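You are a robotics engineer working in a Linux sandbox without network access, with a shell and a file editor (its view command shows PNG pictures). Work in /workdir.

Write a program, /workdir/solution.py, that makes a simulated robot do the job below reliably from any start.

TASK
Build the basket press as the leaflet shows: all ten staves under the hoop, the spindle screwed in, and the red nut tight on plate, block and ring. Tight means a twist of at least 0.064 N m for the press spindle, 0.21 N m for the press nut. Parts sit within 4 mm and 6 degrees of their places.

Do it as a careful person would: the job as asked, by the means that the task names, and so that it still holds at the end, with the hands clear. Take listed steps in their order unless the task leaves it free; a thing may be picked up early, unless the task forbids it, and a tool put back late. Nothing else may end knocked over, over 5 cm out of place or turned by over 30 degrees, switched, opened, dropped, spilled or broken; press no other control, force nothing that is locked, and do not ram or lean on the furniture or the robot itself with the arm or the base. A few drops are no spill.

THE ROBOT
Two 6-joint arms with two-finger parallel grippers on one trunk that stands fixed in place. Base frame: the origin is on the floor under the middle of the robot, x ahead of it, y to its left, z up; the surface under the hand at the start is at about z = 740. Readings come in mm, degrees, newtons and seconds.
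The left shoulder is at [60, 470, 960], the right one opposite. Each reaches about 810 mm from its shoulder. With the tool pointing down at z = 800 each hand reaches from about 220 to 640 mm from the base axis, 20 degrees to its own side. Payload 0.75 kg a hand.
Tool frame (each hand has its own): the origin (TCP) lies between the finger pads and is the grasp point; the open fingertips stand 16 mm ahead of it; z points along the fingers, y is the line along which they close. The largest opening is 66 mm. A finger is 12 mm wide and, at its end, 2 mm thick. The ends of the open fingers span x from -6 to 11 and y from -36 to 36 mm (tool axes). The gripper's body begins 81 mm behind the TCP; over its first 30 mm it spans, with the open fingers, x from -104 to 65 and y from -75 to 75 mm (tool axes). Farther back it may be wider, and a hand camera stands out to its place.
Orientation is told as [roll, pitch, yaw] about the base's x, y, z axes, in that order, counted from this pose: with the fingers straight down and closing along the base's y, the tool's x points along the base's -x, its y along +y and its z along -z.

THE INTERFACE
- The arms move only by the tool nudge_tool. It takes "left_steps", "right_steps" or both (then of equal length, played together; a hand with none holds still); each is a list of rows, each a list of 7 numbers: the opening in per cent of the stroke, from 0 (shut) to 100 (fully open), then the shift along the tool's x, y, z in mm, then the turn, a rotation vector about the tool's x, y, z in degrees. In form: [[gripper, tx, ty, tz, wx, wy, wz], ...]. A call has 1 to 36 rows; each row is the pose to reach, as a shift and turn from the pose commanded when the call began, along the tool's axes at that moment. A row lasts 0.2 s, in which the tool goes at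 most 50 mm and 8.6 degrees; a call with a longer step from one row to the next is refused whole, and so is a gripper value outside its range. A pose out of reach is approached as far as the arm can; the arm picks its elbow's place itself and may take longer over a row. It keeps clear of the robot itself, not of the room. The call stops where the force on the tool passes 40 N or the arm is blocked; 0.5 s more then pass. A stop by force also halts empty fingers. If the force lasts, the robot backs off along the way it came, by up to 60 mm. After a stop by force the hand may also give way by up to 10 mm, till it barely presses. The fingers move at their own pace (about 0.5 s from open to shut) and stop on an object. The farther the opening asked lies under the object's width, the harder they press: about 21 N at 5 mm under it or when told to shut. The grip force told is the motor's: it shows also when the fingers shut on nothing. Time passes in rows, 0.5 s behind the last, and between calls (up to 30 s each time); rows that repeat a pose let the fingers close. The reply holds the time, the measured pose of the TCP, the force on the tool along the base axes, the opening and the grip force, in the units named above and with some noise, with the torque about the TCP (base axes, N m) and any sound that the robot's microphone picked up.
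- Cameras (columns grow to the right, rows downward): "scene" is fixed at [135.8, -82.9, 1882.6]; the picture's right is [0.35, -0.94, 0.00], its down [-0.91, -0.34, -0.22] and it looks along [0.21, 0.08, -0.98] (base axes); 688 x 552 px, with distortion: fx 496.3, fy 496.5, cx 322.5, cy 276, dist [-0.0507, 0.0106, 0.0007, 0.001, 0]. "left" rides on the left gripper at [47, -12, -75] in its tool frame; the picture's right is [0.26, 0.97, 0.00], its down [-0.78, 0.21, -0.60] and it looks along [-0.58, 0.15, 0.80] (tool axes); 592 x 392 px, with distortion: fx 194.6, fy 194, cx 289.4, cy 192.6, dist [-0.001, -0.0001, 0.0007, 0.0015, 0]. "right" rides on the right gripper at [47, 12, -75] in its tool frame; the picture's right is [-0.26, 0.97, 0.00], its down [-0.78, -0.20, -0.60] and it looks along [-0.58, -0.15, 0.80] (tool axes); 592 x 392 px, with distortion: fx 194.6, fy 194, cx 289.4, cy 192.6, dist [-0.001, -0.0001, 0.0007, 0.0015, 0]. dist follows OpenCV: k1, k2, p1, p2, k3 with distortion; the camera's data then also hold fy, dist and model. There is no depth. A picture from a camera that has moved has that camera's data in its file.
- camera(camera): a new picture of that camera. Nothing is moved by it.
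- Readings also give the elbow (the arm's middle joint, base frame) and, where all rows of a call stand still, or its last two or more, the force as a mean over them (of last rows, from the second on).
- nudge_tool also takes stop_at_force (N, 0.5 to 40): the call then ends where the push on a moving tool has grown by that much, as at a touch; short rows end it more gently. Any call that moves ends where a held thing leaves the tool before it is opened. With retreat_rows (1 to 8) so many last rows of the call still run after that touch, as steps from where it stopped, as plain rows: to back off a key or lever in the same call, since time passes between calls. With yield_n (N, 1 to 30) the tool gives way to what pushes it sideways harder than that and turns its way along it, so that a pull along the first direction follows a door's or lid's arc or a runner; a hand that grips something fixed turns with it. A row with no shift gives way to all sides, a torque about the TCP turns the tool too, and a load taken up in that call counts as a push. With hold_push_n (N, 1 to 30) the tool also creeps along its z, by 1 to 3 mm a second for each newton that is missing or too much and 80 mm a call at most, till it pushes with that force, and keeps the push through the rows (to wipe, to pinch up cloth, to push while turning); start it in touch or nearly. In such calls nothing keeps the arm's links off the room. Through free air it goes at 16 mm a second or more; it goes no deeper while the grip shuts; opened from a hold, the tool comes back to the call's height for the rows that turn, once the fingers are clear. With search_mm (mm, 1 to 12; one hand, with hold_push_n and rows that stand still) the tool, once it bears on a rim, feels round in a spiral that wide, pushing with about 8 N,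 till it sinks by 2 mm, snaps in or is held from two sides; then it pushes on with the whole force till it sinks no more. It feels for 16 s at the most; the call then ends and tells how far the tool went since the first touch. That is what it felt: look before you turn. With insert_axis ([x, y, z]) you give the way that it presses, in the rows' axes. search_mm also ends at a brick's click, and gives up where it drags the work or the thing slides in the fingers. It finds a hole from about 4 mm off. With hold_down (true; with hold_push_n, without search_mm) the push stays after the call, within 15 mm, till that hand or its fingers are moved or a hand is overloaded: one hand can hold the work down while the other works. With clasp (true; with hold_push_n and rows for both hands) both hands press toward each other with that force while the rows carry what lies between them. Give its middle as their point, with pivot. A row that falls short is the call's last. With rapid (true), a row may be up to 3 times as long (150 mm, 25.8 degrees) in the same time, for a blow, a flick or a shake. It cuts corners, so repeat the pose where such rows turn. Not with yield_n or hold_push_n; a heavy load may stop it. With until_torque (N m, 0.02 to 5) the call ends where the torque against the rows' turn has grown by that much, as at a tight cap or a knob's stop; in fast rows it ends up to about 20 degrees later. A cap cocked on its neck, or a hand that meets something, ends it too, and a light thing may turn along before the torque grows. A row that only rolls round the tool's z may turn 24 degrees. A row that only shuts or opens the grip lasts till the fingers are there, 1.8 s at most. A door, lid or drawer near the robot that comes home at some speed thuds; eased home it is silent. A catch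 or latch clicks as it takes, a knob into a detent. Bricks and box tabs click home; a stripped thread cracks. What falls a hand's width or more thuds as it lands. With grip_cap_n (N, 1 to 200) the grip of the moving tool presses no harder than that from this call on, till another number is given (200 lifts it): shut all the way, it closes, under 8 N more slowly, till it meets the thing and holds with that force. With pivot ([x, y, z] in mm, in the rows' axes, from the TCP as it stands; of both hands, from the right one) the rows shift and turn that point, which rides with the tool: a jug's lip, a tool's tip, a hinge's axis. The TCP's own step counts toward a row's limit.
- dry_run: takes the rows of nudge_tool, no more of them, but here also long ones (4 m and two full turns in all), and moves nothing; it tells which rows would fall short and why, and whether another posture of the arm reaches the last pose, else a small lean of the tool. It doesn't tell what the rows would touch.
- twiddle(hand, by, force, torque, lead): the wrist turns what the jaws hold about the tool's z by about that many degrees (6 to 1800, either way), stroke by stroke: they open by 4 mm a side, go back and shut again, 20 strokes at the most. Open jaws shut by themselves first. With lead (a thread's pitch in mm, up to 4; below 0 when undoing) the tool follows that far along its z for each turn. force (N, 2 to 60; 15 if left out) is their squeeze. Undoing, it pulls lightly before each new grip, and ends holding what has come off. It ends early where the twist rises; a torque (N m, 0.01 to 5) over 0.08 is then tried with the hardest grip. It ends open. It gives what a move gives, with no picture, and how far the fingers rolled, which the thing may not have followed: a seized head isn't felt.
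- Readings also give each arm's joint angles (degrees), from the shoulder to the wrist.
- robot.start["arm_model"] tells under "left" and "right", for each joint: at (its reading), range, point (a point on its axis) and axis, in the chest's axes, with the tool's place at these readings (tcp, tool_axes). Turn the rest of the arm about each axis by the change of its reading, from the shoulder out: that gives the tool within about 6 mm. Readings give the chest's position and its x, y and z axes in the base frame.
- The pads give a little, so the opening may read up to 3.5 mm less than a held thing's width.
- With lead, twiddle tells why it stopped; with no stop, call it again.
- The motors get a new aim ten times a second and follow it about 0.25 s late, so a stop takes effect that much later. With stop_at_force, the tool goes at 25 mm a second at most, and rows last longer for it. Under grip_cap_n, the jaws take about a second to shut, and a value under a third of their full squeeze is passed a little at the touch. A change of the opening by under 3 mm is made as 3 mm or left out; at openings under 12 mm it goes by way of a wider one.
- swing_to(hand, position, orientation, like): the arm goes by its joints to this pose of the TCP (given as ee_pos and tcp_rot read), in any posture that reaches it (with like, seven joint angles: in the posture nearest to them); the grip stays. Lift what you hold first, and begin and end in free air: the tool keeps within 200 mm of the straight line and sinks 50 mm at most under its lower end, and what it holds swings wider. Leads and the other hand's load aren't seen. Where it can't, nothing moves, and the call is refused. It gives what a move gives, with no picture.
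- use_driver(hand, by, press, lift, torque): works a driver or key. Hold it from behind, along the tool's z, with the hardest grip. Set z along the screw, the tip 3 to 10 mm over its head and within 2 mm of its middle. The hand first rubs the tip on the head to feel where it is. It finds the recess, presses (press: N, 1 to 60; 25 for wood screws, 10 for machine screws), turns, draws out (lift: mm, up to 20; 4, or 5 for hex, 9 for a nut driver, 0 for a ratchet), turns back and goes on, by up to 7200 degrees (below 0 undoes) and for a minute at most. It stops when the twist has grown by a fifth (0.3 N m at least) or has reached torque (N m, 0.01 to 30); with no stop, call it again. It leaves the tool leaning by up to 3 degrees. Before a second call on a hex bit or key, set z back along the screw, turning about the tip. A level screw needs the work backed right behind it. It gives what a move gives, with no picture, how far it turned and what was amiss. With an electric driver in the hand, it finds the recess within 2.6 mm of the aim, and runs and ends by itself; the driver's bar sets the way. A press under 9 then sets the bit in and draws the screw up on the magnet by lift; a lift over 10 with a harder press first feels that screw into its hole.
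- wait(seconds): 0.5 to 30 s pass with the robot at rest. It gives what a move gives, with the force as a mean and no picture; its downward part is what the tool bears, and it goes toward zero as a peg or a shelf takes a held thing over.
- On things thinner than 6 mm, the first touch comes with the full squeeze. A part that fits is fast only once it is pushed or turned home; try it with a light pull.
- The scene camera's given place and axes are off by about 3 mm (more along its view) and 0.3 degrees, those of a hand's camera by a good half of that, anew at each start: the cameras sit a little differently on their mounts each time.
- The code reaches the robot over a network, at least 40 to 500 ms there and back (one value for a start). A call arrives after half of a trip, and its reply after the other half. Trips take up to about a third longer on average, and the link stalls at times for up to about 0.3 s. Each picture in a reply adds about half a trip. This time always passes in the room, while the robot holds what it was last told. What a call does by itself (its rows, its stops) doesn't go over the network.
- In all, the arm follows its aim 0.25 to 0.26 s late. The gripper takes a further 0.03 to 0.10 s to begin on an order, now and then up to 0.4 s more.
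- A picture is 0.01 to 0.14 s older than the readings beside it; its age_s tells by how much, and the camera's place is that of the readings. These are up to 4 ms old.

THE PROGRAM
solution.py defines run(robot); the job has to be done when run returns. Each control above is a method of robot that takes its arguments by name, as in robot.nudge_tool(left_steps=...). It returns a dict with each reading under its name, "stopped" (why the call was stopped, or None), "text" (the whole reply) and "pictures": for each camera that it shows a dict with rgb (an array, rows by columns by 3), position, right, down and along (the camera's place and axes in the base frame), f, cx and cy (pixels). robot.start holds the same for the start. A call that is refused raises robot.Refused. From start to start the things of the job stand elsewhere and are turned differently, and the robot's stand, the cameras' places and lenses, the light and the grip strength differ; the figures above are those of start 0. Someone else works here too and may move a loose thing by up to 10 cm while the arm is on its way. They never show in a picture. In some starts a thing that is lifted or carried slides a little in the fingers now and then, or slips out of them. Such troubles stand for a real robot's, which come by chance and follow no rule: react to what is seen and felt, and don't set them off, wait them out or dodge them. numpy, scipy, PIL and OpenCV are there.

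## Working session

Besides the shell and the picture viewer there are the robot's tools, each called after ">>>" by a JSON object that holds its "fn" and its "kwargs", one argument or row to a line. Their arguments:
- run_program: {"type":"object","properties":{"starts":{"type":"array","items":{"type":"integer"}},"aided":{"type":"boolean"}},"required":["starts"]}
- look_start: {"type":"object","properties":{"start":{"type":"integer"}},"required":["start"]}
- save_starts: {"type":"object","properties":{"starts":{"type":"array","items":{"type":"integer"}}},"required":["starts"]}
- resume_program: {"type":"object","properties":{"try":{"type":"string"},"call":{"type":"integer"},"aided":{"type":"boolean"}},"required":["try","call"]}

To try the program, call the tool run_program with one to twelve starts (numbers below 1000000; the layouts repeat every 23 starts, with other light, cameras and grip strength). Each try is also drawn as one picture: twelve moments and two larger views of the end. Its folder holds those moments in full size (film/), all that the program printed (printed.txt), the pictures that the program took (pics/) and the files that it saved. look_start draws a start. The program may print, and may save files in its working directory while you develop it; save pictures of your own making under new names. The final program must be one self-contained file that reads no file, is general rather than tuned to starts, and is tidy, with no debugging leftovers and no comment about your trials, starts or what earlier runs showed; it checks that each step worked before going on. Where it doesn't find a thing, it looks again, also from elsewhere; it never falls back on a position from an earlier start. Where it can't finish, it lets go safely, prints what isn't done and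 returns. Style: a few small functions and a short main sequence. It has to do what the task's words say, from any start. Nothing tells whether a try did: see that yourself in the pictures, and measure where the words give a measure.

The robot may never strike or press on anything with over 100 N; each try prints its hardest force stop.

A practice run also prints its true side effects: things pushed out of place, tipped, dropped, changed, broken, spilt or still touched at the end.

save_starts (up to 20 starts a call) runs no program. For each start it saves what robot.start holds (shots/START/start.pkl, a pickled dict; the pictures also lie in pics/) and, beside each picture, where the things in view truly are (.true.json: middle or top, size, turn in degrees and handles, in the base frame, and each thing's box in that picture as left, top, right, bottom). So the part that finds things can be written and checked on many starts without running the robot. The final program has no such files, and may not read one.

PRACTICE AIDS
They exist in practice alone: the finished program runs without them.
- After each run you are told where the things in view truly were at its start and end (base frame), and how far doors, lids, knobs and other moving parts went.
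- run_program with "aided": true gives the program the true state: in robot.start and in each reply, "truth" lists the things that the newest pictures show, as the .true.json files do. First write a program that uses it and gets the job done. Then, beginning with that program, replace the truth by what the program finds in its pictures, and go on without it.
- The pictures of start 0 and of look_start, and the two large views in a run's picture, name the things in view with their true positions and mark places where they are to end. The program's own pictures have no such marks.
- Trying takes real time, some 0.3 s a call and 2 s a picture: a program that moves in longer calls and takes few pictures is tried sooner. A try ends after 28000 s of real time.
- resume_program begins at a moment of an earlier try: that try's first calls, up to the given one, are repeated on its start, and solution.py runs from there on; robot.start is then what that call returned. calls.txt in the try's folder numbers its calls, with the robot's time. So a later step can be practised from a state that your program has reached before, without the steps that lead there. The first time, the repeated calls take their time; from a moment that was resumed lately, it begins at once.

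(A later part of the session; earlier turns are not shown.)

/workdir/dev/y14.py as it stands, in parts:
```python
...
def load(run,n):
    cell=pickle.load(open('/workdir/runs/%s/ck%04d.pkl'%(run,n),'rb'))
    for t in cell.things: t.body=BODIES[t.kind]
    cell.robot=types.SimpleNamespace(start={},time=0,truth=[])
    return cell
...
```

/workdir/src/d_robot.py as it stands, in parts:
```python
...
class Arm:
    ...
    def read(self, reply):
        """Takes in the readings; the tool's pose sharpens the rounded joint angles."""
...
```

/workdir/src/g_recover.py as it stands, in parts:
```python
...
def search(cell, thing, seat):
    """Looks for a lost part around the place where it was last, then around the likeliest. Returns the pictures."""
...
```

>>> {"fn": "run_program", "kwargs": {
  "starts": [134,110,112,125,129,120,131,122,139],
  "aided": true
}}

```text
start 134: the program ran to its end; ended at 618 s after 249 calls; force stops 1, the hardest at 40 N; side effects: none; picture: runs/066_start134/film.png
truly, at the start (base frame, mm): oak stave middle [469.0, 409.0, 800.0], turned -96.0 degrees; oak stave middle [464.0, 367.0, 800.0], turned -96.0 degrees; oak stave middle [460.0, 325.0, 800.0], turned -96.0 degrees; oak stave middle [456.0, 284.0, 800.0], turned -96.0 degrees; oak stave middle [452.0, 242.0, 800.0], turned -96.0 degrees; oak stave middle [548.0, 401.0, 800.0], turned -96.0 degrees; oak stave middle [544.0, 359.0, 800.0], turned -96.0 degrees; oak stave middle [540.0, 317.0, 800.0], turned -96.0 degrees; oak stave middle [536.0, 276.0, 800.0], turned -96.0 degrees; oak stave middle [531.0, 234.0, 800.0], turned -96.0 degrees; basket hoop middle [369.0, -122.0, 749.0], turned -144.0 degrees; press plate middle [617.0, -148.0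, 784.0], turned -70.0 degrees; pressure block middle [583.0, -320.0, 751.0], turned 83.0 degrees; thrust ring middle [302.0, -289.0, 745.0], turned 79.0 degrees; press spindle middle [449.0, -339.0, 819.0], turned -103.0 degrees; press nut middle [377.0, 52.0, 753.0], turned 19.0 degrees
truly, at the end (base frame, mm): oak stave middle [469.0, 409.0, 800.0], turned -96.0 degrees; oak stave middle [464.0, 367.0, 800.0], turned -96.0 degrees; oak stave middle [460.0, 325.0, 800.0], turned -96.0 degrees; oak stave middle [456.0, 284.0, 800.0], turned -96.0 degrees; oak stave middle [548.0, 401.0, 800.0], turned -96.0 degrees; oak stave middle [544.0, 359.0, 800.0], turned -96.0 degrees; oak stave middle [540.0, 317.0, 800.0], turned -96.0 degrees; oak stave middle [536.0, 276.0, 800.0], turned -96.0 degrees; oak stave middle [531.0, 234.0, 800.0], turned -96.0 degrees; basket hoop middle [369.0, -122.0, 749.0], turned -144.0 degrees; press plate middle [617.0, -148.0, 784.0], turned -70.0 degrees; pressure block middle [583.0, -320.0, 751.0], turned 83.0 degrees; thrust ring middle [302.0, -289.0, 745.0], turned 79.0 degrees; press spindle middle [545.0, 35.0, 845.0], turned 117.0 degrees; press nut middle [545.0, 35.0, 926.0], turned 86.0 degrees; pressure gauge middle [468.0, 520.0, 790.0], turned -90.0 degrees
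Trouble with starting the nut: stopped in row 2 (left hand): the force on the tool passed its limit at 40 N (the readings are from after the stop); the commanded pose is now the measured one.
The press is built.

start 110: the program ran to its end; ended at 605 s after 247 calls; force stops 0; side effects: none; picture: runs/066_start110/film.png
truly, at the start (base frame, mm): oak stave middle [521.0, 377.0, 800.0], turned -109.0 degrees; oak stave middle [508.0, 338.0, 800.0], turned -109.0 degrees; oak stave middle [494.0, 298.0, 800.0], turned -109.0 degrees; oak stave middle [480.0, 258.0, 800.0], turned -109.0 degrees; oak stave middle [467.0, 219.0, 800.0], turned -109.0 degrees; oak stave middle [597.0, 351.0, 800.0], turned -109.0 degrees; oak stave middle [583.0, 312.0, 800.0], turned -109.0 degrees; oak stave middle [570.0, 272.0, 800.0], turned -109.0 degrees; oak stave middle [556.0, 232.0, 800.0], turned -109.0 degrees; oak stave middle [542.0, 193.0, 800.0], turned -109.0 degrees; basket hoop middle [471.0, -174.0, 749.0], turned -102.0 degrees; press plate middle [628.0, -88.0, 784.0], turned -112.0 degrees; pressure block middle [651.0, -329.0, 751.0], turned -165.0 degrees; thrust ring middle [386.0, -343.0, 745.0], turned -66.0 degrees; press spindle middle [549.0, -338.0, 819.0], turned -104.0 degrees; press nut middle [369.0, 7.0, 753.0], turned 180.0 degrees
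truly, at the end (base frame, mm): oak stave middle [521.0, 377.0, 800.0], turned -109.0 degrees; oak stave middle [508.0, 338.0, 800.0], turned -109.0 degrees; oak stave middle [494.0, 298.0, 800.0], turned -109.0 degrees; oak stave middle [480.0, 258.0, 800.0], turned -109.0 degrees; oak stave middle [467.0, 219.0, 800.0], turned -109.0 degrees; oak stave middle [597.0, 351.0, 800.0], turned -109.0 degrees; oak stave middle [583.0, 312.0, 800.0], turned -109.0 degrees; oak stave middle [570.0, 272.0, 800.0], turned -109.0 degrees; oak stave middle [556.0, 232.0, 800.0], turned -109.0 degrees; oak stave middle [542.0, 193.0, 800.0], turned -109.0 degrees; basket hoop middle [471.0, -174.0, 749.0], turned -102.0 degrees; press plate middle [628.0, -88.0, 784.0], turned -112.0 degrees; pressure block middle [651.0, -329.0, 751.0], turned -165.0 degrees; thrust ring middle [386.0, -343.0, 745.0], turned -66.0 degrees; press spindle middle [545.0, 35.0, 845.0], turned 140.0 degrees; press nut middle [545.0, 35.0, 926.0], turned -162.0 degrees
The press is built.

start 112: the program ran to its end; ended at 798 s after 282 calls; force stops 0; side effects: none; picture: runs/066_start112/film.png
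truly, at the start (base frame, mm): oak stave middle [539.0, 429.0, 800.0], turned -112.0 degrees; oak stave middle [523.0, 390.0, 800.0], turned -112.0 degrees; oak stave middle [507.0, 352.0, 800.0], turned -112.0 degrees; oak stave middle [491.0, 313.0, 800.0], turned -112.0 degrees; oak stave middle [475.0, 274.0, 800.0], turned -112.0 degrees; oak stave middle [613.0, 399.0, 800.0], turned -112.0 degrees; oak stave middle [597.0, 360.0, 800.0], turned -112.0 degrees; oak stave middle [581.0, 321.0, 800.0], turned -112.0 degrees; oak stave middle [565.0, 282.0, 800.0], turned -112.0 degrees; oak stave middle [549.0, 243.0, 800.0], turned -112.0 degrees; basket hoop middle [396.0, -4.0, 749.0], turned -178.0 degrees; press plate middle [536.0, -55.0, 784.0], turned -89.0 degrees; pressure block middle [474.0, -302.0, 751.0], turned -20.0 degrees; thrust ring middle [388.0, -274.0, 745.0], turned 173.0 degrees; press spindle middle [464.0, -188.0, 819.0], turned -85.0 degrees; press nut middle [362.0, 165.0, 753.0], turned -104.0 degrees
truly, at the end (base frame, mm): oak stave middle [539.0, 429.0, 800.0], turned -112.0 degrees; oak stave middle [523.0, 390.0, 800.0], turned -112.0 degrees; oak stave middle [507.0, 352.0, 800.0], turned -112.0 degrees; oak stave middle [491.0, 313.0, 800.0], turned -112.0 degrees; oak stave middle [475.0, 274.0, 800.0], turned -112.0 degrees; oak stave middle [613.0, 399.0, 800.0], turned -112.0 degrees; oak stave middle [597.0, 360.0, 800.0], turned -112.0 degrees; oak stave middle [581.0, 321.0, 800.0], turned -112.0 degrees; oak stave middle [565.0, 282.0, 800.0], turned -112.0 degrees; oak stave middle [549.0, 243.0, 800.0], turned -112.0 degrees; basket hoop middle [396.0, -4.0, 749.0], turned -178.0 degrees; press plate middle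 [536.0, -55.0, 784.0], turned -89.0 degrees; pressure block middle [474.0, -302.0, 751.0], turned -20.0 degrees; thrust ring middle [388.0, -274.0, 745.0], turned 173.0 degrees; press spindle middle [545.0, 85.0, 845.0], turned 8.0 degrees; press nut middle [545.0, 85.0, 926.0], turned 18.0 degrees
Trouble with starting the nut: the nut is not where it was.
The press is built.

start 125: the program ran to its end; ended at 578 s after 245 calls; force stops 0; side effects: none; picture: runs/066_start125/film.png
truly, at the start (base frame, mm): oak stave middle [520.0, 456.0, 800.0], turned -104.0 degrees; oak stave middle [509.0, 415.0, 800.0], turned -104.0 degrees; oak stave middle [499.0, 374.0, 800.0], turned -104.0 degrees; oak stave middle [489.0, 333.0, 800.0], turned -104.0 degrees; oak stave middle [479.0, 293.0, 800.0], turned -104.0 degrees; oak stave middle [597.0, 436.0, 800.0], turned -104.0 degrees; oak stave middle [587.0, 395.0, 800.0], turned -104.0 degrees; oak stave middle [577.0, 355.0, 800.0], turned -104.0 degrees; oak stave middle [567.0, 314.0, 800.0], turned -104.0 degrees; oak stave middle [557.0, 273.0, 800.0], turned -104.0 degrees; basket hoop middle [433.0, -112.0, 749.0], turned -7.0 degrees; press plate middle [603.0, -6.0, 784.0], turned 117.0 degrees; pressure block middle [630.0, -131.0, 751.0], turned -19.0 degrees; thrust ring middle [620.0, -286.0, 745.0], turned -144.0 degrees; press spindle middle [525.0, -249.0, 819.0], turned -103.0 degrees; press nut middle [308.0, 137.0, 753.0], turned -170.0 degrees
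truly, at the end (base frame, mm): oak stave middle [520.0, 456.0, 800.0], turned -104.0 degrees; oak stave middle [509.0, 415.0, 800.0], turned -104.0 degrees; oak stave middle [499.0, 374.0, 800.0], turned -104.0 degrees; oak stave middle [489.0, 333.0, 800.0], turned -104.0 degrees; oak stave middle [479.0, 293.0, 800.0], turned -104.0 degrees; oak stave middle [597.0, 436.0, 800.0], turned -104.0 degrees; oak stave middle [587.0, 395.0, 800.0], turned -104.0 degrees; oak stave middle [577.0, 355.0, 800.0], turned -104.0 degrees; oak stave middle [567.0, 314.0, 800.0], turned -104.0 degrees; oak stave middle [557.0, 273.0, 800.0], turned -104.0 degrees; basket hoop middle [433.0, -112.0, 749.0], turned -7.0 degrees; press plate middle [603.0, -6.0, 784.0], turned 117.0 degrees; pressure block middle [630.0, -131.0, 751.0], turned -19.0 degrees; thrust ring middle [620.0, -286.0, 745.0], turned -144.0 degrees; press spindle middle [545.0, 135.0, 845.0], turned 151.0 degrees; press nut middle [545.0, 135.0, 926.0], turned 61.0 degrees
The press is built.

start 129: the program ran to its end; ended at 597 s after 256 calls; force stops 0; side effects: none; picture: runs/066_start129/film.png
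truly, at the start (base frame, mm): oak stave middle [537.0, 374.0, 800.0], turned -80.0 degrees; oak stave middle [544.0, 333.0, 800.0], turned -80.0 degrees; oak stave middle [551.0, 292.0, 800.0], turned -80.0 degrees; oak stave middle [559.0, 250.0, 800.0], turned -80.0 degrees; oak stave middle [566.0, 209.0, 800.0], turned -80.0 degrees; oak stave middle [616.0, 388.0, 800.0], turned -80.0 degrees; oak stave middle [623.0, 347.0, 800.0], turned -80.0 degrees; oak stave middle [630.0, 306.0, 800.0], turned -80.0 degrees; oak stave middle [637.0, 264.0, 800.0], turned -80.0 degrees; oak stave middle [645.0, 223.0, 800.0], turned -80.0 degrees; basket hoop middle [514.0, -168.0, 749.0], turned -95.0 degrees; press plate middle [374.0, 71.0, 784.0], turned 126.0 degrees; pressure block middle [712.0, -236.0, 751.0], turned -56.0 degrees; thrust ring middle [399.0, -296.0, 745.0], turned -102.0 degrees; press spindle middle [540.0, -315.0, 819.0], turned -118.0 degrees; press nut middle [342.0, 221.0, 753.0], turned 178.0 degrees
truly, at the end (base frame, mm): oak stave middle [537.0, 374.0, 800.0], turned -80.0 degrees; oak stave middle [544.0, 333.0, 800.0], turned -80.0 degrees; oak stave middle [551.0, 292.0, 800.0], turned -80.0 degrees; oak stave middle [559.0, 250.0, 800.0], turned -80.0 degrees; oak stave middle [566.0, 209.0, 800.0], turned -80.0 degrees; oak stave middle [616.0, 388.0, 800.0], turned -80.0 degrees; oak stave middle [623.0, 347.0, 800.0], turned -80.0 degrees; oak stave middle [630.0, 306.0, 800.0], turned -80.0 degrees; oak stave middle [637.0, 264.0, 800.0], turned -80.0 degrees; oak stave middle [645.0, 223.0, 800.0], turned -80.0 degrees; basket hoop middle [514.0, -168.0, 749.0], turned -95.0 degrees; press plate middle [374.0, 71.0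, 784.0], turned 126.0 degrees; pressure block middle [712.0, -236.0, 751.0], turned -56.0 degrees; thrust ring middle [399.0, -296.0, 745.0], turned -102.0 degrees; press spindle middle [545.0, 35.0, 845.0], turned 87.0 degrees; press nut middle [545.0, 35.0, 926.0], turned 45.0 degrees
The press is built.

start 120: the program ran to its end; ended at 1101 s after 365 calls; force stops 0; side effects: none; picture: runs/066_start120/film.png
truly, at the start (base frame, mm): oak stave middle [502.0, 328.0, 800.0], turned -82.0 degrees; oak stave middle [508.0, 286.0, 800.0], turned -82.0 degrees; oak stave middle [514.0, 245.0, 800.0], turned -82.0 degrees; oak stave middle [520.0, 203.0, 800.0], turned -82.0 degrees; oak stave middle [525.0, 162.0, 800.0], turned -82.0 degrees; oak stave middle [581.0, 339.0, 800.0], turned -82.0 degrees; oak stave middle [587.0, 298.0, 800.0], turned -82.0 degrees; oak stave middle [593.0, 256.0, 800.0], turned -82.0 degrees; oak stave middle [599.0, 214.0, 800.0], turned -82.0 degrees; oak stave middle [605.0, 173.0, 800.0], turned -82.0 degrees; basket hoop middle [370.0, -87.0, 749.0], turned -19.0 degrees; press plate middle [667.0, -125.0, 784.0], turned -102.0 degrees; pressure block middle [433.0, -253.0, 751.0], turned 73.0 degrees; thrust ring middle [415.0, -359.0, 745.0], turned -57.0 degrees; press spindle middle [567.0, -266.0, 819.0], turned -99.0 degrees; press nut middle [714.0, 250.0, 753.0], turned -60.0 degrees
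truly, at the end (base frame, mm): oak stave middle [502.0, 328.0, 800.0], turned -82.0 degrees; oak stave middle [508.0, 286.0, 800.0], turned -82.0 degrees; oak stave middle [514.0, 245.0, 800.0], turned -82.0 degrees; oak stave middle [520.0, 203.0, 800.0], turned -82.0 degrees; oak stave middle [525.0, 162.0, 800.0], turned -82.0 degrees; oak stave middle [581.0, 339.0, 800.0], turned -82.0 degrees; oak stave middle [587.0, 298.0, 800.0], turned -82.0 degrees; oak stave middle [593.0, 256.0, 800.0], turned -82.0 degrees; oak stave middle [599.0, 214.0, 800.0], turned -82.0 degrees; oak stave middle [605.0, 173.0, 800.0], turned -82.0 degrees; basket hoop middle [370.0, -87.0, 749.0], turned -19.0 degrees; press plate middle [667.0, -125.0, 784.0], turned -102.0 degrees; thrust ring middle [415.0, -359.0, 745.0], turned -57.0 degrees; press spindle middle [595.0, -15.0, 845.0], turned 72.0 degrees; press nut middle [714.0, 250.0, 753.0], turned -60.0 degrees
Trouble with starting the nut: neither hand can bring the nut to its place.
Trouble with starting the nut: neither hand can bring the nut to its place.
Trouble with starting the nut: neither hand can bring the nut to its place.
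Trouble with starting the nut: neither hand can bring the nut to its place.
Trouble with starting the nut: neither hand can bring the nut to its place.
Trouble with starting the nut: neither hand can bring the nut to its place.
Not done: starting the nut, peek

start 131: the program ran to its end; ended at 647 s after 293 calls; force stops 0; side effects: none; picture: runs/066_start131/film.png
truly, at the start (base frame, mm): oak stave middle [531.0, 294.0, 800.0], turned -84.0 degrees; oak stave middle [536.0, 252.0, 800.0], turned -84.0 degrees; oak stave middle [541.0, 210.0, 800.0], turned -84.0 degrees; oak stave middle [545.0, 168.0, 800.0], turned -84.0 degrees; oak stave middle [550.0, 127.0, 800.0], turned -84.0 degrees; oak stave middle [611.0, 302.0, 800.0], turned -84.0 degrees; oak stave middle [615.0, 261.0, 800.0], turned -84.0 degrees; oak stave middle [620.0, 219.0, 800.0], turned -84.0 degrees; oak stave middle [625.0, 177.0, 800.0], turned -84.0 degrees; oak stave middle [629.0, 136.0, 800.0], turned -84.0 degrees; basket hoop middle [349.0, -101.0, 749.0], turned -95.0 degrees; press plate middle [594.0, -206.0, 784.0], turned -31.0 degrees; pressure block middle [392.0, -308.0, 751.0], turned 25.0 degrees; thrust ring middle [691.0, -361.0, 745.0], turned 154.0 degrees; press spindle middle [590.0, -391.0, 819.0], turned -75.0 degrees; press nut middle [311.0, 94.0, 753.0], turned -74.0 degrees
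truly, at the end (base frame, mm): oak stave middle [531.0, 294.0, 800.0], turned -84.0 degrees; oak stave middle [536.0, 252.0, 800.0], turned -84.0 degrees; oak stave middle [541.0, 210.0, 800.0], turned -84.0 degrees; oak stave middle [545.0, 168.0, 800.0], turned -84.0 degrees; oak stave middle [550.0, 127.0, 800.0], turned -84.0 degrees; oak stave middle [611.0, 302.0, 800.0], turned -84.0 degrees; oak stave middle [615.0, 261.0, 800.0], turned -84.0 degrees; oak stave middle [620.0, 219.0, 800.0], turned -84.0 degrees; oak stave middle [625.0, 177.0, 800.0], turned -84.0 degrees; oak stave middle [629.0, 136.0, 800.0], turned -84.0 degrees; basket hoop middle [349.0, -101.0, 749.0], turned -95.0 degrees; press plate middle [594.0, -206.0, 784.0], turned -31.0 degrees; pressure block middle [392.0, -308.0, 751.0], turned 25.0 degrees; thrust ring middle [691.0, -361.0, 745.0], turned 154.0 degrees; press spindle middle [595.0, -15.0, 845.0], turned 113.0 degrees; press nut middle [595.0, -15.0, 926.0], turned 7.0 degrees
The press is built.

start 122: the program ran to its end; ended at 896 s after 333 calls; force stops 0; side effects: none; picture: runs/066_start122/film.png
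truly, at the start (base frame, mm): oak stave middle [493.0, 403.0, 800.0], turned -88.0 degrees; oak stave middle [495.0, 361.0, 800.0], turned -88.0 degrees; oak stave middle [496.0, 319.0, 800.0], turned -88.0 degrees; oak stave middle [497.0, 277.0, 800.0], turned -88.0 degrees; oak stave middle [499.0, 235.0, 800.0], turned -88.0 degrees; oak stave middle [573.0, 405.0, 800.0], turned -88.0 degrees; oak stave middle [575.0, 363.0, 800.0], turned -88.0 degrees; oak stave middle [576.0, 321.0, 800.0], turned -88.0 degrees; oak stave middle [577.0, 279.0, 800.0], turned -88.0 degrees; oak stave middle [579.0, 237.0, 800.0], turned -88.0 degrees; basket hoop middle [348.0, -131.0, 749.0], turned -174.0 degrees; press plate middle [587.0, -79.0, 784.0], turned 80.0 degrees; pressure block middle [498.0, -213.0, 751.0], turned -59.0 degrees; thrust ring middle [314.0, -266.0, 745.0], turned -2.0 degrees; press spindle middle [640.0, -307.0, 819.0], turned -57.0 degrees; press nut middle [347.0, 124.0, 753.0], turned -109.0 degrees
truly, at the end (base frame, mm): oak stave middle [493.0, 403.0, 800.0], turned -88.0 degrees; oak stave middle [495.0, 361.0, 800.0], turned -88.0 degrees; oak stave middle [496.0, 319.0, 800.0], turned -88.0 degrees; oak stave middle [497.0, 277.0, 800.0], turned -88.0 degrees; oak stave middle [499.0, 235.0, 800.0], turned -88.0 degrees; oak stave middle [573.0, 405.0, 800.0], turned -88.0 degrees; oak stave middle [575.0, 363.0, 800.0], turned -88.0 degrees; oak stave middle [576.0, 321.0, 800.0], turned -88.0 degrees; oak stave middle [577.0, 279.0, 800.0], turned -88.0 degrees; oak stave middle [579.0, 237.0, 800.0], turned -88.0 degrees; basket hoop middle [348.0, -131.0, 749.0], turned -174.0 degrees; press plate middle [587.0, -79.0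, 784.0], turned 80.0 degrees; pressure block middle [498.0, -213.0, 751.0], turned -59.0 degrees; thrust ring middle [314.0, -266.0, 745.0], turned -2.0 degrees; press spindle middle [545.0, 35.0, 845.0], turned -50.0 degrees; press nut middle [545.0, 35.0, 926.0], turned -170.0 degrees
Trouble with starting the spindle: the spindle slipped from the fingers.
Trouble with starting the nut: the nut is not where it was.
The press is built.

start 139: the program ran to its end; ended at 623 s after 222 calls; force stops 0; side effects: none; picture: runs/066_start139/film.png
truly, at the start (base frame, mm): oak stave middle [462.0, 387.0, 800.0], turned -60.0 degrees; oak stave middle [483.0, 350.0, 800.0], turned -60.0 degrees; oak stave middle [503.0, 314.0, 800.0], turned -60.0 degrees; oak stave middle [524.0, 277.0, 800.0], turned -60.0 degrees; oak stave middle [545.0, 241.0, 800.0], turned -60.0 degrees; oak stave middle [532.0, 426.0, 800.0], turned -60.0 degrees; oak stave middle [552.0, 390.0, 800.0], turned -60.0 degrees; oak stave middle [573.0, 353.0, 800.0], turned -60.0 degrees; oak stave middle [594.0, 316.0, 800.0], turned -60.0 degrees; oak stave middle [614.0, 280.0, 800.0], turned -60.0 degrees; basket hoop middle [346.0, 71.0, 749.0], turned 171.0 degrees; press plate middle [565.0, -136.0, 784.0], turned 108.0 degrees; pressure block middle [615.0, -381.0, 751.0], turned -93.0 degrees; thrust ring middle [394.0, -144.0, 745.0], turned -20.0 degrees; press spindle middle [474.0, -316.0, 819.0], turned -107.0 degrees; press nut middle [361.0, 287.0, 753.0], turned 163.0 degrees
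truly, at the end (base frame, mm): oak stave middle [462.0, 387.0, 800.0], turned -60.0 degrees; oak stave middle [545.0, 241.0, 800.0], turned -60.0 degrees; oak stave middle [614.0, 280.0, 800.0], turned -60.0 degrees; basket hoop middle [346.0, 71.0, 749.0], turned 171.0 degrees; press plate middle [565.0, -136.0, 784.0], turned 108.0 degrees; pressure block middle [615.0, -381.0, 751.0], turned -93.0 degrees; thrust ring middle [394.0, -144.0, 745.0], turned -20.0 degrees; press spindle middle [545.0, 35.0, 845.0], turned -121.0 degrees; press nut middle [545.0, 35.0, 926.0], turned 37.0 degrees; pressure gauge middle [468.0, 520.0, 790.0], turned -90.0 degrees; spindle holder middle [470.0, -317.0, 760.0], turned -107.0 degrees; sight glass middle [545.0, 520.0, 787.0], turned -90.0 degrees; stave holder middle [538.0, 333.0, 754.0], turned -60.0 degrees
The press is built.
```

```bash
cd /workdir && for s in 134 110 112 125 129 120 131 122 139; do echo "== $s $(grep -E 'stroke .*(FELT)' runs/066_start$s/o.txt | sed -E 's/.*stroke ([-0-9.]+) FELT.*yaw ([-0-9]+).*/FELT at \1 yaw \2/') last $(grep -E '  stroke' runs/066_start$s/o.txt | tail -1 | sed -E 's/.*yaw ([-0-9]+).*/\1/')"; grep -E "PEEK|TROUBLE" runs/066_start$s/o.txt | sed -E 's/^ *[0-9]+ +//; s/PEEK //; s/845.0 //; s/\.0//g; s/nut //' | cut -c1-60 | awk '{printf "%s | ", $0} END{print ""}' | cut -c1-600; done
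```

```text
== 134 FELT at -0.21 yaw 117 last 117
mode NEW | aligned 117 (940, 88, 1) | down 117 (929, 88, 2) | TROUBLE stopped in row 2 (left hand): the force on the tool  | end 117 (926, 86, 0) | 
== 110 FELT at -0.05 yaw 140 last 140
mode NEW | aligned 140 (937, -112, 1) | down 140 (926, -115, 0) | on 140 (926, -161, 0) | pulled 140 (926, -162, 0) | eased 140 (926, -162, 0) | end 140 (926, -162, 0) | 
== 112 FELT at -0.00 yaw 23 last 8
mode NEW | TROUBLE the is not where it was t=571 cpu=63 | aligned 8 (939, 73, 0) | down 8 (926, 64, 0) | on 8 (926, 19, 0) | pulled 8 (926, 18, 0) | eased 8 (926, 18, 0) | end 8 (926, 18, 0) | 
== 125 FELT at -0.09 yaw 167 last 151
mode NEW | aligned 151 (939, 108, 0) | down 151 (926, 107, 0) | on 151 (926, 61, 0) | pulled 151 (926, 61, 0) | eased 151 (926, 61, 0) | end 151 (926, 61, 0) | 
== 129 FELT at 0.19 yaw 80 last 74
mode OLD | aligned 74 (938, 69, 1) | down 74 (927, 68, 2) | back 87 (926, 91, 0) | on 87 (926, 46, 0) | pulled 87 (926, 45, 0) | eased 87 (926, 45, 0) | end 87 (926, 45, 0) | 
== 120 FELT at -0.21 yaw 75 last 72
mode OLD | TROUBLE neither hand can bring the to its place t=514 cpu=93 | TROUBLE neither hand can bring the to its place t=604 cpu=12 | TROUBLE neither hand can bring the to its place t=776 cpu=16 | TROUBLE neither hand can bring the to its place t=942 cpu=20 | TROUBLE neither hand can bring the to its place t=1022 cpu=2 | TROUBLE neither hand can bring the to its place t=1101 cpu=2 | 
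== 131 FELT at -0.14 yaw 113 last 113
mode NEW | aligned 113 (939, 49, 2) | down 113 (929, 49, 1) | on 113 (930, 4, 1) | pulled 113 (944, 4, 0) | aligned 113 (936, 50, 1) | down 113 (926, 50, 0) | on 113 (926, 7, 0) | pulled 113 (926, 7, 0) | eased 113 (926, 7, 0) | end 113 (926, 7, 0) | 
== 122 FELT at 0.00 yaw -52 last -59
mode OLD | TROUBLE the spindle slipped from the fingers t=214 cpu=47 | TROUBLE the is not where it was t=687 cpu=97 | aligned -59 (939, -150, 1) | down -59 (928, -150, 1) | back -50 (926, -124, 0) | on -50 (926, -169, 0) | pulled -50 (926, -170, 0) | eased -50 (926, -170, 0) | end -50 (926, -170, 0) | 
== 139 FELT at 0.00 yaw -114 last -121
mode NEW | aligned -121 (942, 68, 1) | down -121 (928, 67, 1) | on -121 (926, 23, 0) | pulled -121 (926, 37, 0) | eased -121 (926, 37, 0) | end -121 (926, 37, 0) | 
```

```bash
cd /workdir && for r in 066_start112 066_start125 066_start129 066_start122 066_start139 066_start120; do echo "== $r: $(grep -E '  stroke' runs/$r/o.txt | tail -6 | sed -E 's/.*stroke ([-0-9.]+) (FELT)? *([0-9.]+) .*, ([-0-9.]+)\] TRUE.*yaw ([-0-9]+).*/\1 \2 w\3 t\4 y\5 |/' | tr '\n' ' ') $(grep 'torque grew' runs/$r/o.txt | sed -E 's/.*(row [0-9]+).*/\1/')"; done; for r in 062_start112 066_start112; do grep -E "placed|strokes" runs/$r/o.txt | head -3 | cut -c1-150; done; awk '$1>=200' runs/066_start134/o.txt | grep -A14 "PEEK aligned" | cut -c1-200
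```

```text
== 066_start112: 0.62  w13.2 t0.04 y-114 | 0.34  w13.0 t0.01 y147 | 0.06  w13.2 t0.05 y45 | -0.00 FELT w13.2 t-0.08 y23 | -0.28  w13.2 t0.09 y8 | -0.56  w30.2 t0.01 y8 |  row 4
== 066_start125: 0.62  w12.9 t0.05 y63 | 0.34  w13.3 t0.0 y-39 | 0.06  w13.3 t0.01 y-137 | -0.09 FELT w12.9 t-0.13 y167 | -0.37  w12.9 t0.06 y151 | -0.65  w30.3 t0.01 y151 |  row 9
== 066_start129: 0.63  w13.0 t0.05 y-98 | 0.35  w13.0 t0.01 y151 | 0.19 FELT w13.0 t-0.13 y80 | -0.09  w13.0 t0.08 y74 | -0.36  w12.8 t0.07 y74 | -0.64  w30.1 t0.01 y74 |  row 9
== 066_start122: 0.62  w13.0 t0.05 y169 | 0.35  w13.0 t0.04 y59 | 0.07  w13.0 t0.1 y-38 | 0.00 FELT w13.0 t-0.13 y-52 | -0.27  w13.0 t0.16 y-59 | -0.55  w30.1 t0.03 y-59 |  row 4
== 066_start139: 0.62  w12.8 t0.06 y117 | 0.35  w13.0 t0.02 y15 | 0.07  w12.8 t0.06 y-86 | 0.00 FELT w13.0 t-0.16 y-114 | -0.28  w13.0 t0.14 y-121 | -0.55  w29.9 t0.04 y-121 |  row 4
== 066_start120: 0.51  w12.8 t0.06 y-30 | 0.29  w12.6 t0.03 y-106 | 0.07  w12.8 t0.02 y171 | -0.16  w12.6 t0.09 y96 | -0.21 FELT w12.8 t-0.11 y75 | -0.43  w30.2 t0.12 y72 |  row 5
 107   placed [-0.2  0.3 -0.  -0.1 -0.1  0. ] TRUE [545.  85. 854.] yaw -98 tilt 0 (mine [-4.8  3.8  0.2])
 107 strokes left 100 L0/w13/t20/z136 t=333 cpu=73
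 102   placed [-0.2  0.3 -0.  -0.2 -0.2  0. ] TRUE [545.  85. 854.] yaw -119 tilt 0 (mine [-4.4  2.6  0.2])
 102 strokes left 100 L0/w13/t20/z136 t=322 cpu=59
 192   placed [ 0.1  0.1  0.  -0.1  0.  -0. ] TRUE [545.  85. 845.] yaw 8 tilt 0 (mine [-4.6  2.3  0.2])
 222 PEEK aligned 845.0 117.0 nut (940.0, 88.0, 1)
 223   down [ 0.7 -1.2  6.8] 0.8 [-4.2  3.8 -2.9]
 224   down [ 0.9 -0.6  0.3] 0.0 [ 1.5 -2.7 -1.2]
 225 PEEK down 845.0 117.0 nut (929.0, 88.0, 2)
 226   REPLY nudge_tool stopped in row 2 (left hand): the force on the tool passed its limit at 40 N (the readings are from after the stop); the commanded pose is now the measured one []
 226 TROUBLE stopped in row 2 (left hand): the force on the tool passed its limit at 40 N (the readings are from after the stop); the commanded pose is now the measured one t=535 cpu=82
 227   leave left [-15.9   6.   31.8]
 235     fit base 19 0.72* r235:0.73/407
 237     fit base 19 0.75* r237:0.76/691
 239     fit base 19 0.72* r239:0.73/653
 243     fit base 19 0.72* l243:0.73/858
 245     fit base 19 0.59* 0.59 l245:0.60/356
 247     fit base 19 0.74* l247:0.75/366
 248     guess nut 0.58* 0.43 0.42 0.44 0.43 0.47 0.41 0.50 0.49
 248   searched 0.58 base [542.2  36.7 926.7] [ 0. -0.  1.] TRUE [545.  35. 926.] yaw 86 tilt 0 (mine [-2.8  1.7  0.7])
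```

```bash
cd /workdir && export OMP_NUM_THREADS=1 OPENBLAS_NUM_THREADS=1 && grep -A14 "PEEK aligned" runs/066_start139/o.txt | cut -c1-170 | head -16; grep "plan nut" runs/066_start1{39,34,31,10}/o.txt | cut -c1-110; python3 - <<'EOF'
import pickle,numpy as np,re
np.set_printoptions(suppress=True,precision=1,linewidth=200)
for s in (139,134):
    L=pickle.load(open(f'/workdir/runs/066_start{s}/log.pkl','rb'))
    n=int(re.search(r'(\d+) PEEK aligned',open(f'/workdir/runs/066_start{s}/o.txt').read()).group(1))
    print(s)
    for k,name,a,r in L:
        if n-1<=k<n+9 and name=='nudge_tool':
            side='left' if 'left_steps' in a else 'right'
            print(k,len(a[side+'_steps']),np.array(a[side+'_steps'][-1]),r[side+'_ee_pos'],r[side+'_tcp_rot'],r[side+'_contact_force'],r[side+'_gripper_width'],r[side+'_joint angles'])
EOF
grep -h "pulled" runs/0{57,59,60}_*/o.txt | wc -l; for f in runs/0{57,59,60}_*/o.txt; do awk '/plan nut/{n=1} n&&/pulled/{c++} END{printf "%d ", c}' $f; done
```

```text
 203 PEEK aligned 845.0 -121.0 nut (942.0, 68.0, 1)
 204   down [-0.5  0.5 10.6] 0.0 [ 1.8 -0.1 -2.5]
 205   down [-0.8  0.   4.6] 0.0 [ 3.4 -4.1  0.4]
 206   down [-0.2 -0.7  2. ] 2.4 [ 2.4 -3.7 -0.2]
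 207   down [ 0.7 -0.8 -0.6] 0.4 [ 3.9 -3.3  0.8]
 208 PEEK down 845.0 -121.0 nut (928.0, 67.0, 1)
 210 PEEK on 845.0 -121.0 nut (926.0, 23.0, 0)
 211   pulled [-1.2  2.2  2.3] [  1.4  -2.7 -14.9] TRUE [545.  35. 926.] yaw 27 tilt 0 (mine [ 0.   0.6 -0.7])
 212 PEEK pulled 845.0 -121.0 nut (926.0, 37.0, 0)
 214 PEEK eased 845.0 -121.0 nut (926.0, 37.0, 0)
 215   leave left [-8.6 22.6 43.8]
 218     fit base 2 0.76* l217:0.92/171 r218:0.59/148
 218     guess nut 0.35* 0.48*
 218   placed [ 0.1 -0.1 -2.6  0.   0.  15.5] TRUE [545.  35. 926.] yaw 37 tilt 0 (mine [-0.  -0.2 -0.8])
 218 STEP ['peek'] t=603 cpu=83
runs/066_start139/o.txt: 175 plan nut L2/w30/t30/z24/d0 to seat t=526 cpu=78
runs/066_start134/o.txt: 193 plan nut L2/w30/t30/z24/d0 to seat t=485 cpu=78
runs/066_start131/o.txt: 219 plan nut L12/w30/t50/z23/d0 to seat t=532 cpu=75
runs/066_start110/o.txt: 201 plan nut L2/w30/t30/z24/d0 to seat t=529 cpu=69
139
202 2 [ 0.   2.4 -0.1  2.   0.   0.   0. ] [543.0, 36.5, 948.9] [1.2, -29.7, -21.9] [2.2, -1.6, -0.6] 29.5 [45.7, 46.6, 0.0, 43.5, -14.1, 63.5, 27.4]
204 2 [ 0.  -3.1  0.5 -7.7  0.   0.   0. ] [541.4, 38.3, 946.5] [1.5, -29.0, -22.0] [1.8, -0.1, -2.5] 29.5 [45.8, 46.6, 0.0, 43.7, -14.1, 64.1, 27.4]
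205 3 [0.  4.  1.  8.5 0.  0.  0. ] [541.1, 37.8, 940.5] [1.5, -29.0, -22.3] [3.4, -4.1, 0.4] 29.5 [45.8, 46.5, 0.0, 45.0, -14.1, 62.7, 27.4]
206 3 [0.  1.9 1.7 4.7 0.  0.  0. ] [541.7, 37.1, 937.9] [1.3, -29.2, -22.3] [2.4, -3.7, -0.2] 29.5 [45.8, 46.5, 0.0, 45.6, -14.1, 62.0, 27.5]
207 2 [ 0.   2.  -0.9  2.9  0.   0.   0. ] [542.4, 37.1, 935.3] [1.2, -29.6, -22.2] [3.9, -3.3, 0.8] 29.5 [45.7, 46.5, 0.0, 46.3, -14.3, 61.0, 27.8]
209 8 [ 0.   6.1  2.1 12.2 23.6  0.6 39.9] [543.9, 38.3, 931.2] [0.5, -29.9, -67.8] [-1.1, -0.2, 0.7] 29.5 [37.4, 47.2, 0.0, 45.9, 16.2, 61.3, -34.9]
211 9 [  0.  -12.8   0.  -23.3   0.    0.    0. ] [542.8, 40.7, 933.6] [-0.2, -27.5, -67.9] [1.4, -2.7, -14.9] 29.5 [37.4, 49.0, 0.0, 41.2, 15.0, 66.5, -33.8]
134
223 3 [0.  0.7 0.4 4.7 0.  0.  0. ] [537.7, 28.3, 946.9] [3.0, -30.2, -24.8] [-4.2, 3.8, -2.9] 28.1 [46.9, 47.0, 0.0, 43.4, -15.5, 63.2, 26.6]
224 3 [0.  2.1 2.5 2.  0.  0.  0. ] [538.0, 28.8, 940.4] [3.1, -30.1, -25.0] [1.5, -2.7, -1.2] 28.1 [46.9, 47.0, 0.0, 44.5, -15.5, 62.2, 26.7]
226 8 [ 0.  11.4  4.2 14.4 21.3  0.4 39.8] [539.2, 28.3, 937.8] [2.6, -30.3, -25.0] [0.4, 0.7, -3.8] 28.1 [46.7, 47.0, 0.0, 45.0, -15.1, 61.2, 26.4]
227 3 [57.7  0.   0.   0.   0.   0.   0. ] [539.3, 28.8, 937.9] [2.7, -30.3, -25.0] [-0.2, 1.0, -1.0] 38.2 [46.7, 47.0, 0.0, 45.0, -15.2, 61.3, 26.5]
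228 3 [ 57.7  -3.2   1.4 -43.5  -0.1  -0.3  -0.2] [523.0, 35.7, 967.6] [3.5, -30.2, -25.3] [4.6, -5.0, -0.5] 38.2 [47.6, 41.9, 0.0, 48.9, -16.0, 63.1, 27.1]
229 34 [  57.7  270.8  236.3 -281.2   -4.9   31.7  -23.3] [269.2, 398.8, 1093.5] [0.6, -0.1, -0.2] [2.2, -1.2, 1.0] 38.2 [19.3, -25.7, 0.0, 108.6, -0.6, 97.2, 19.0]
230 3 [100.   0.   0.   0.   0.   0.   0.] [268.5, 399.6, 1093.3] [0.5, 0.1, -0.1] [1.2, -0.4, 0.5] 65.9 [19.1, -25.7, 0.0, 108.7, -0.5, 97.4, 18.9]
89
1 1 1 1 1 1 1 1 1 1 1 0 1 1 1 1 1 1 1 1 1 1 1 1 1 1 1 1 1 1 1 1 1 1 1 1 
```

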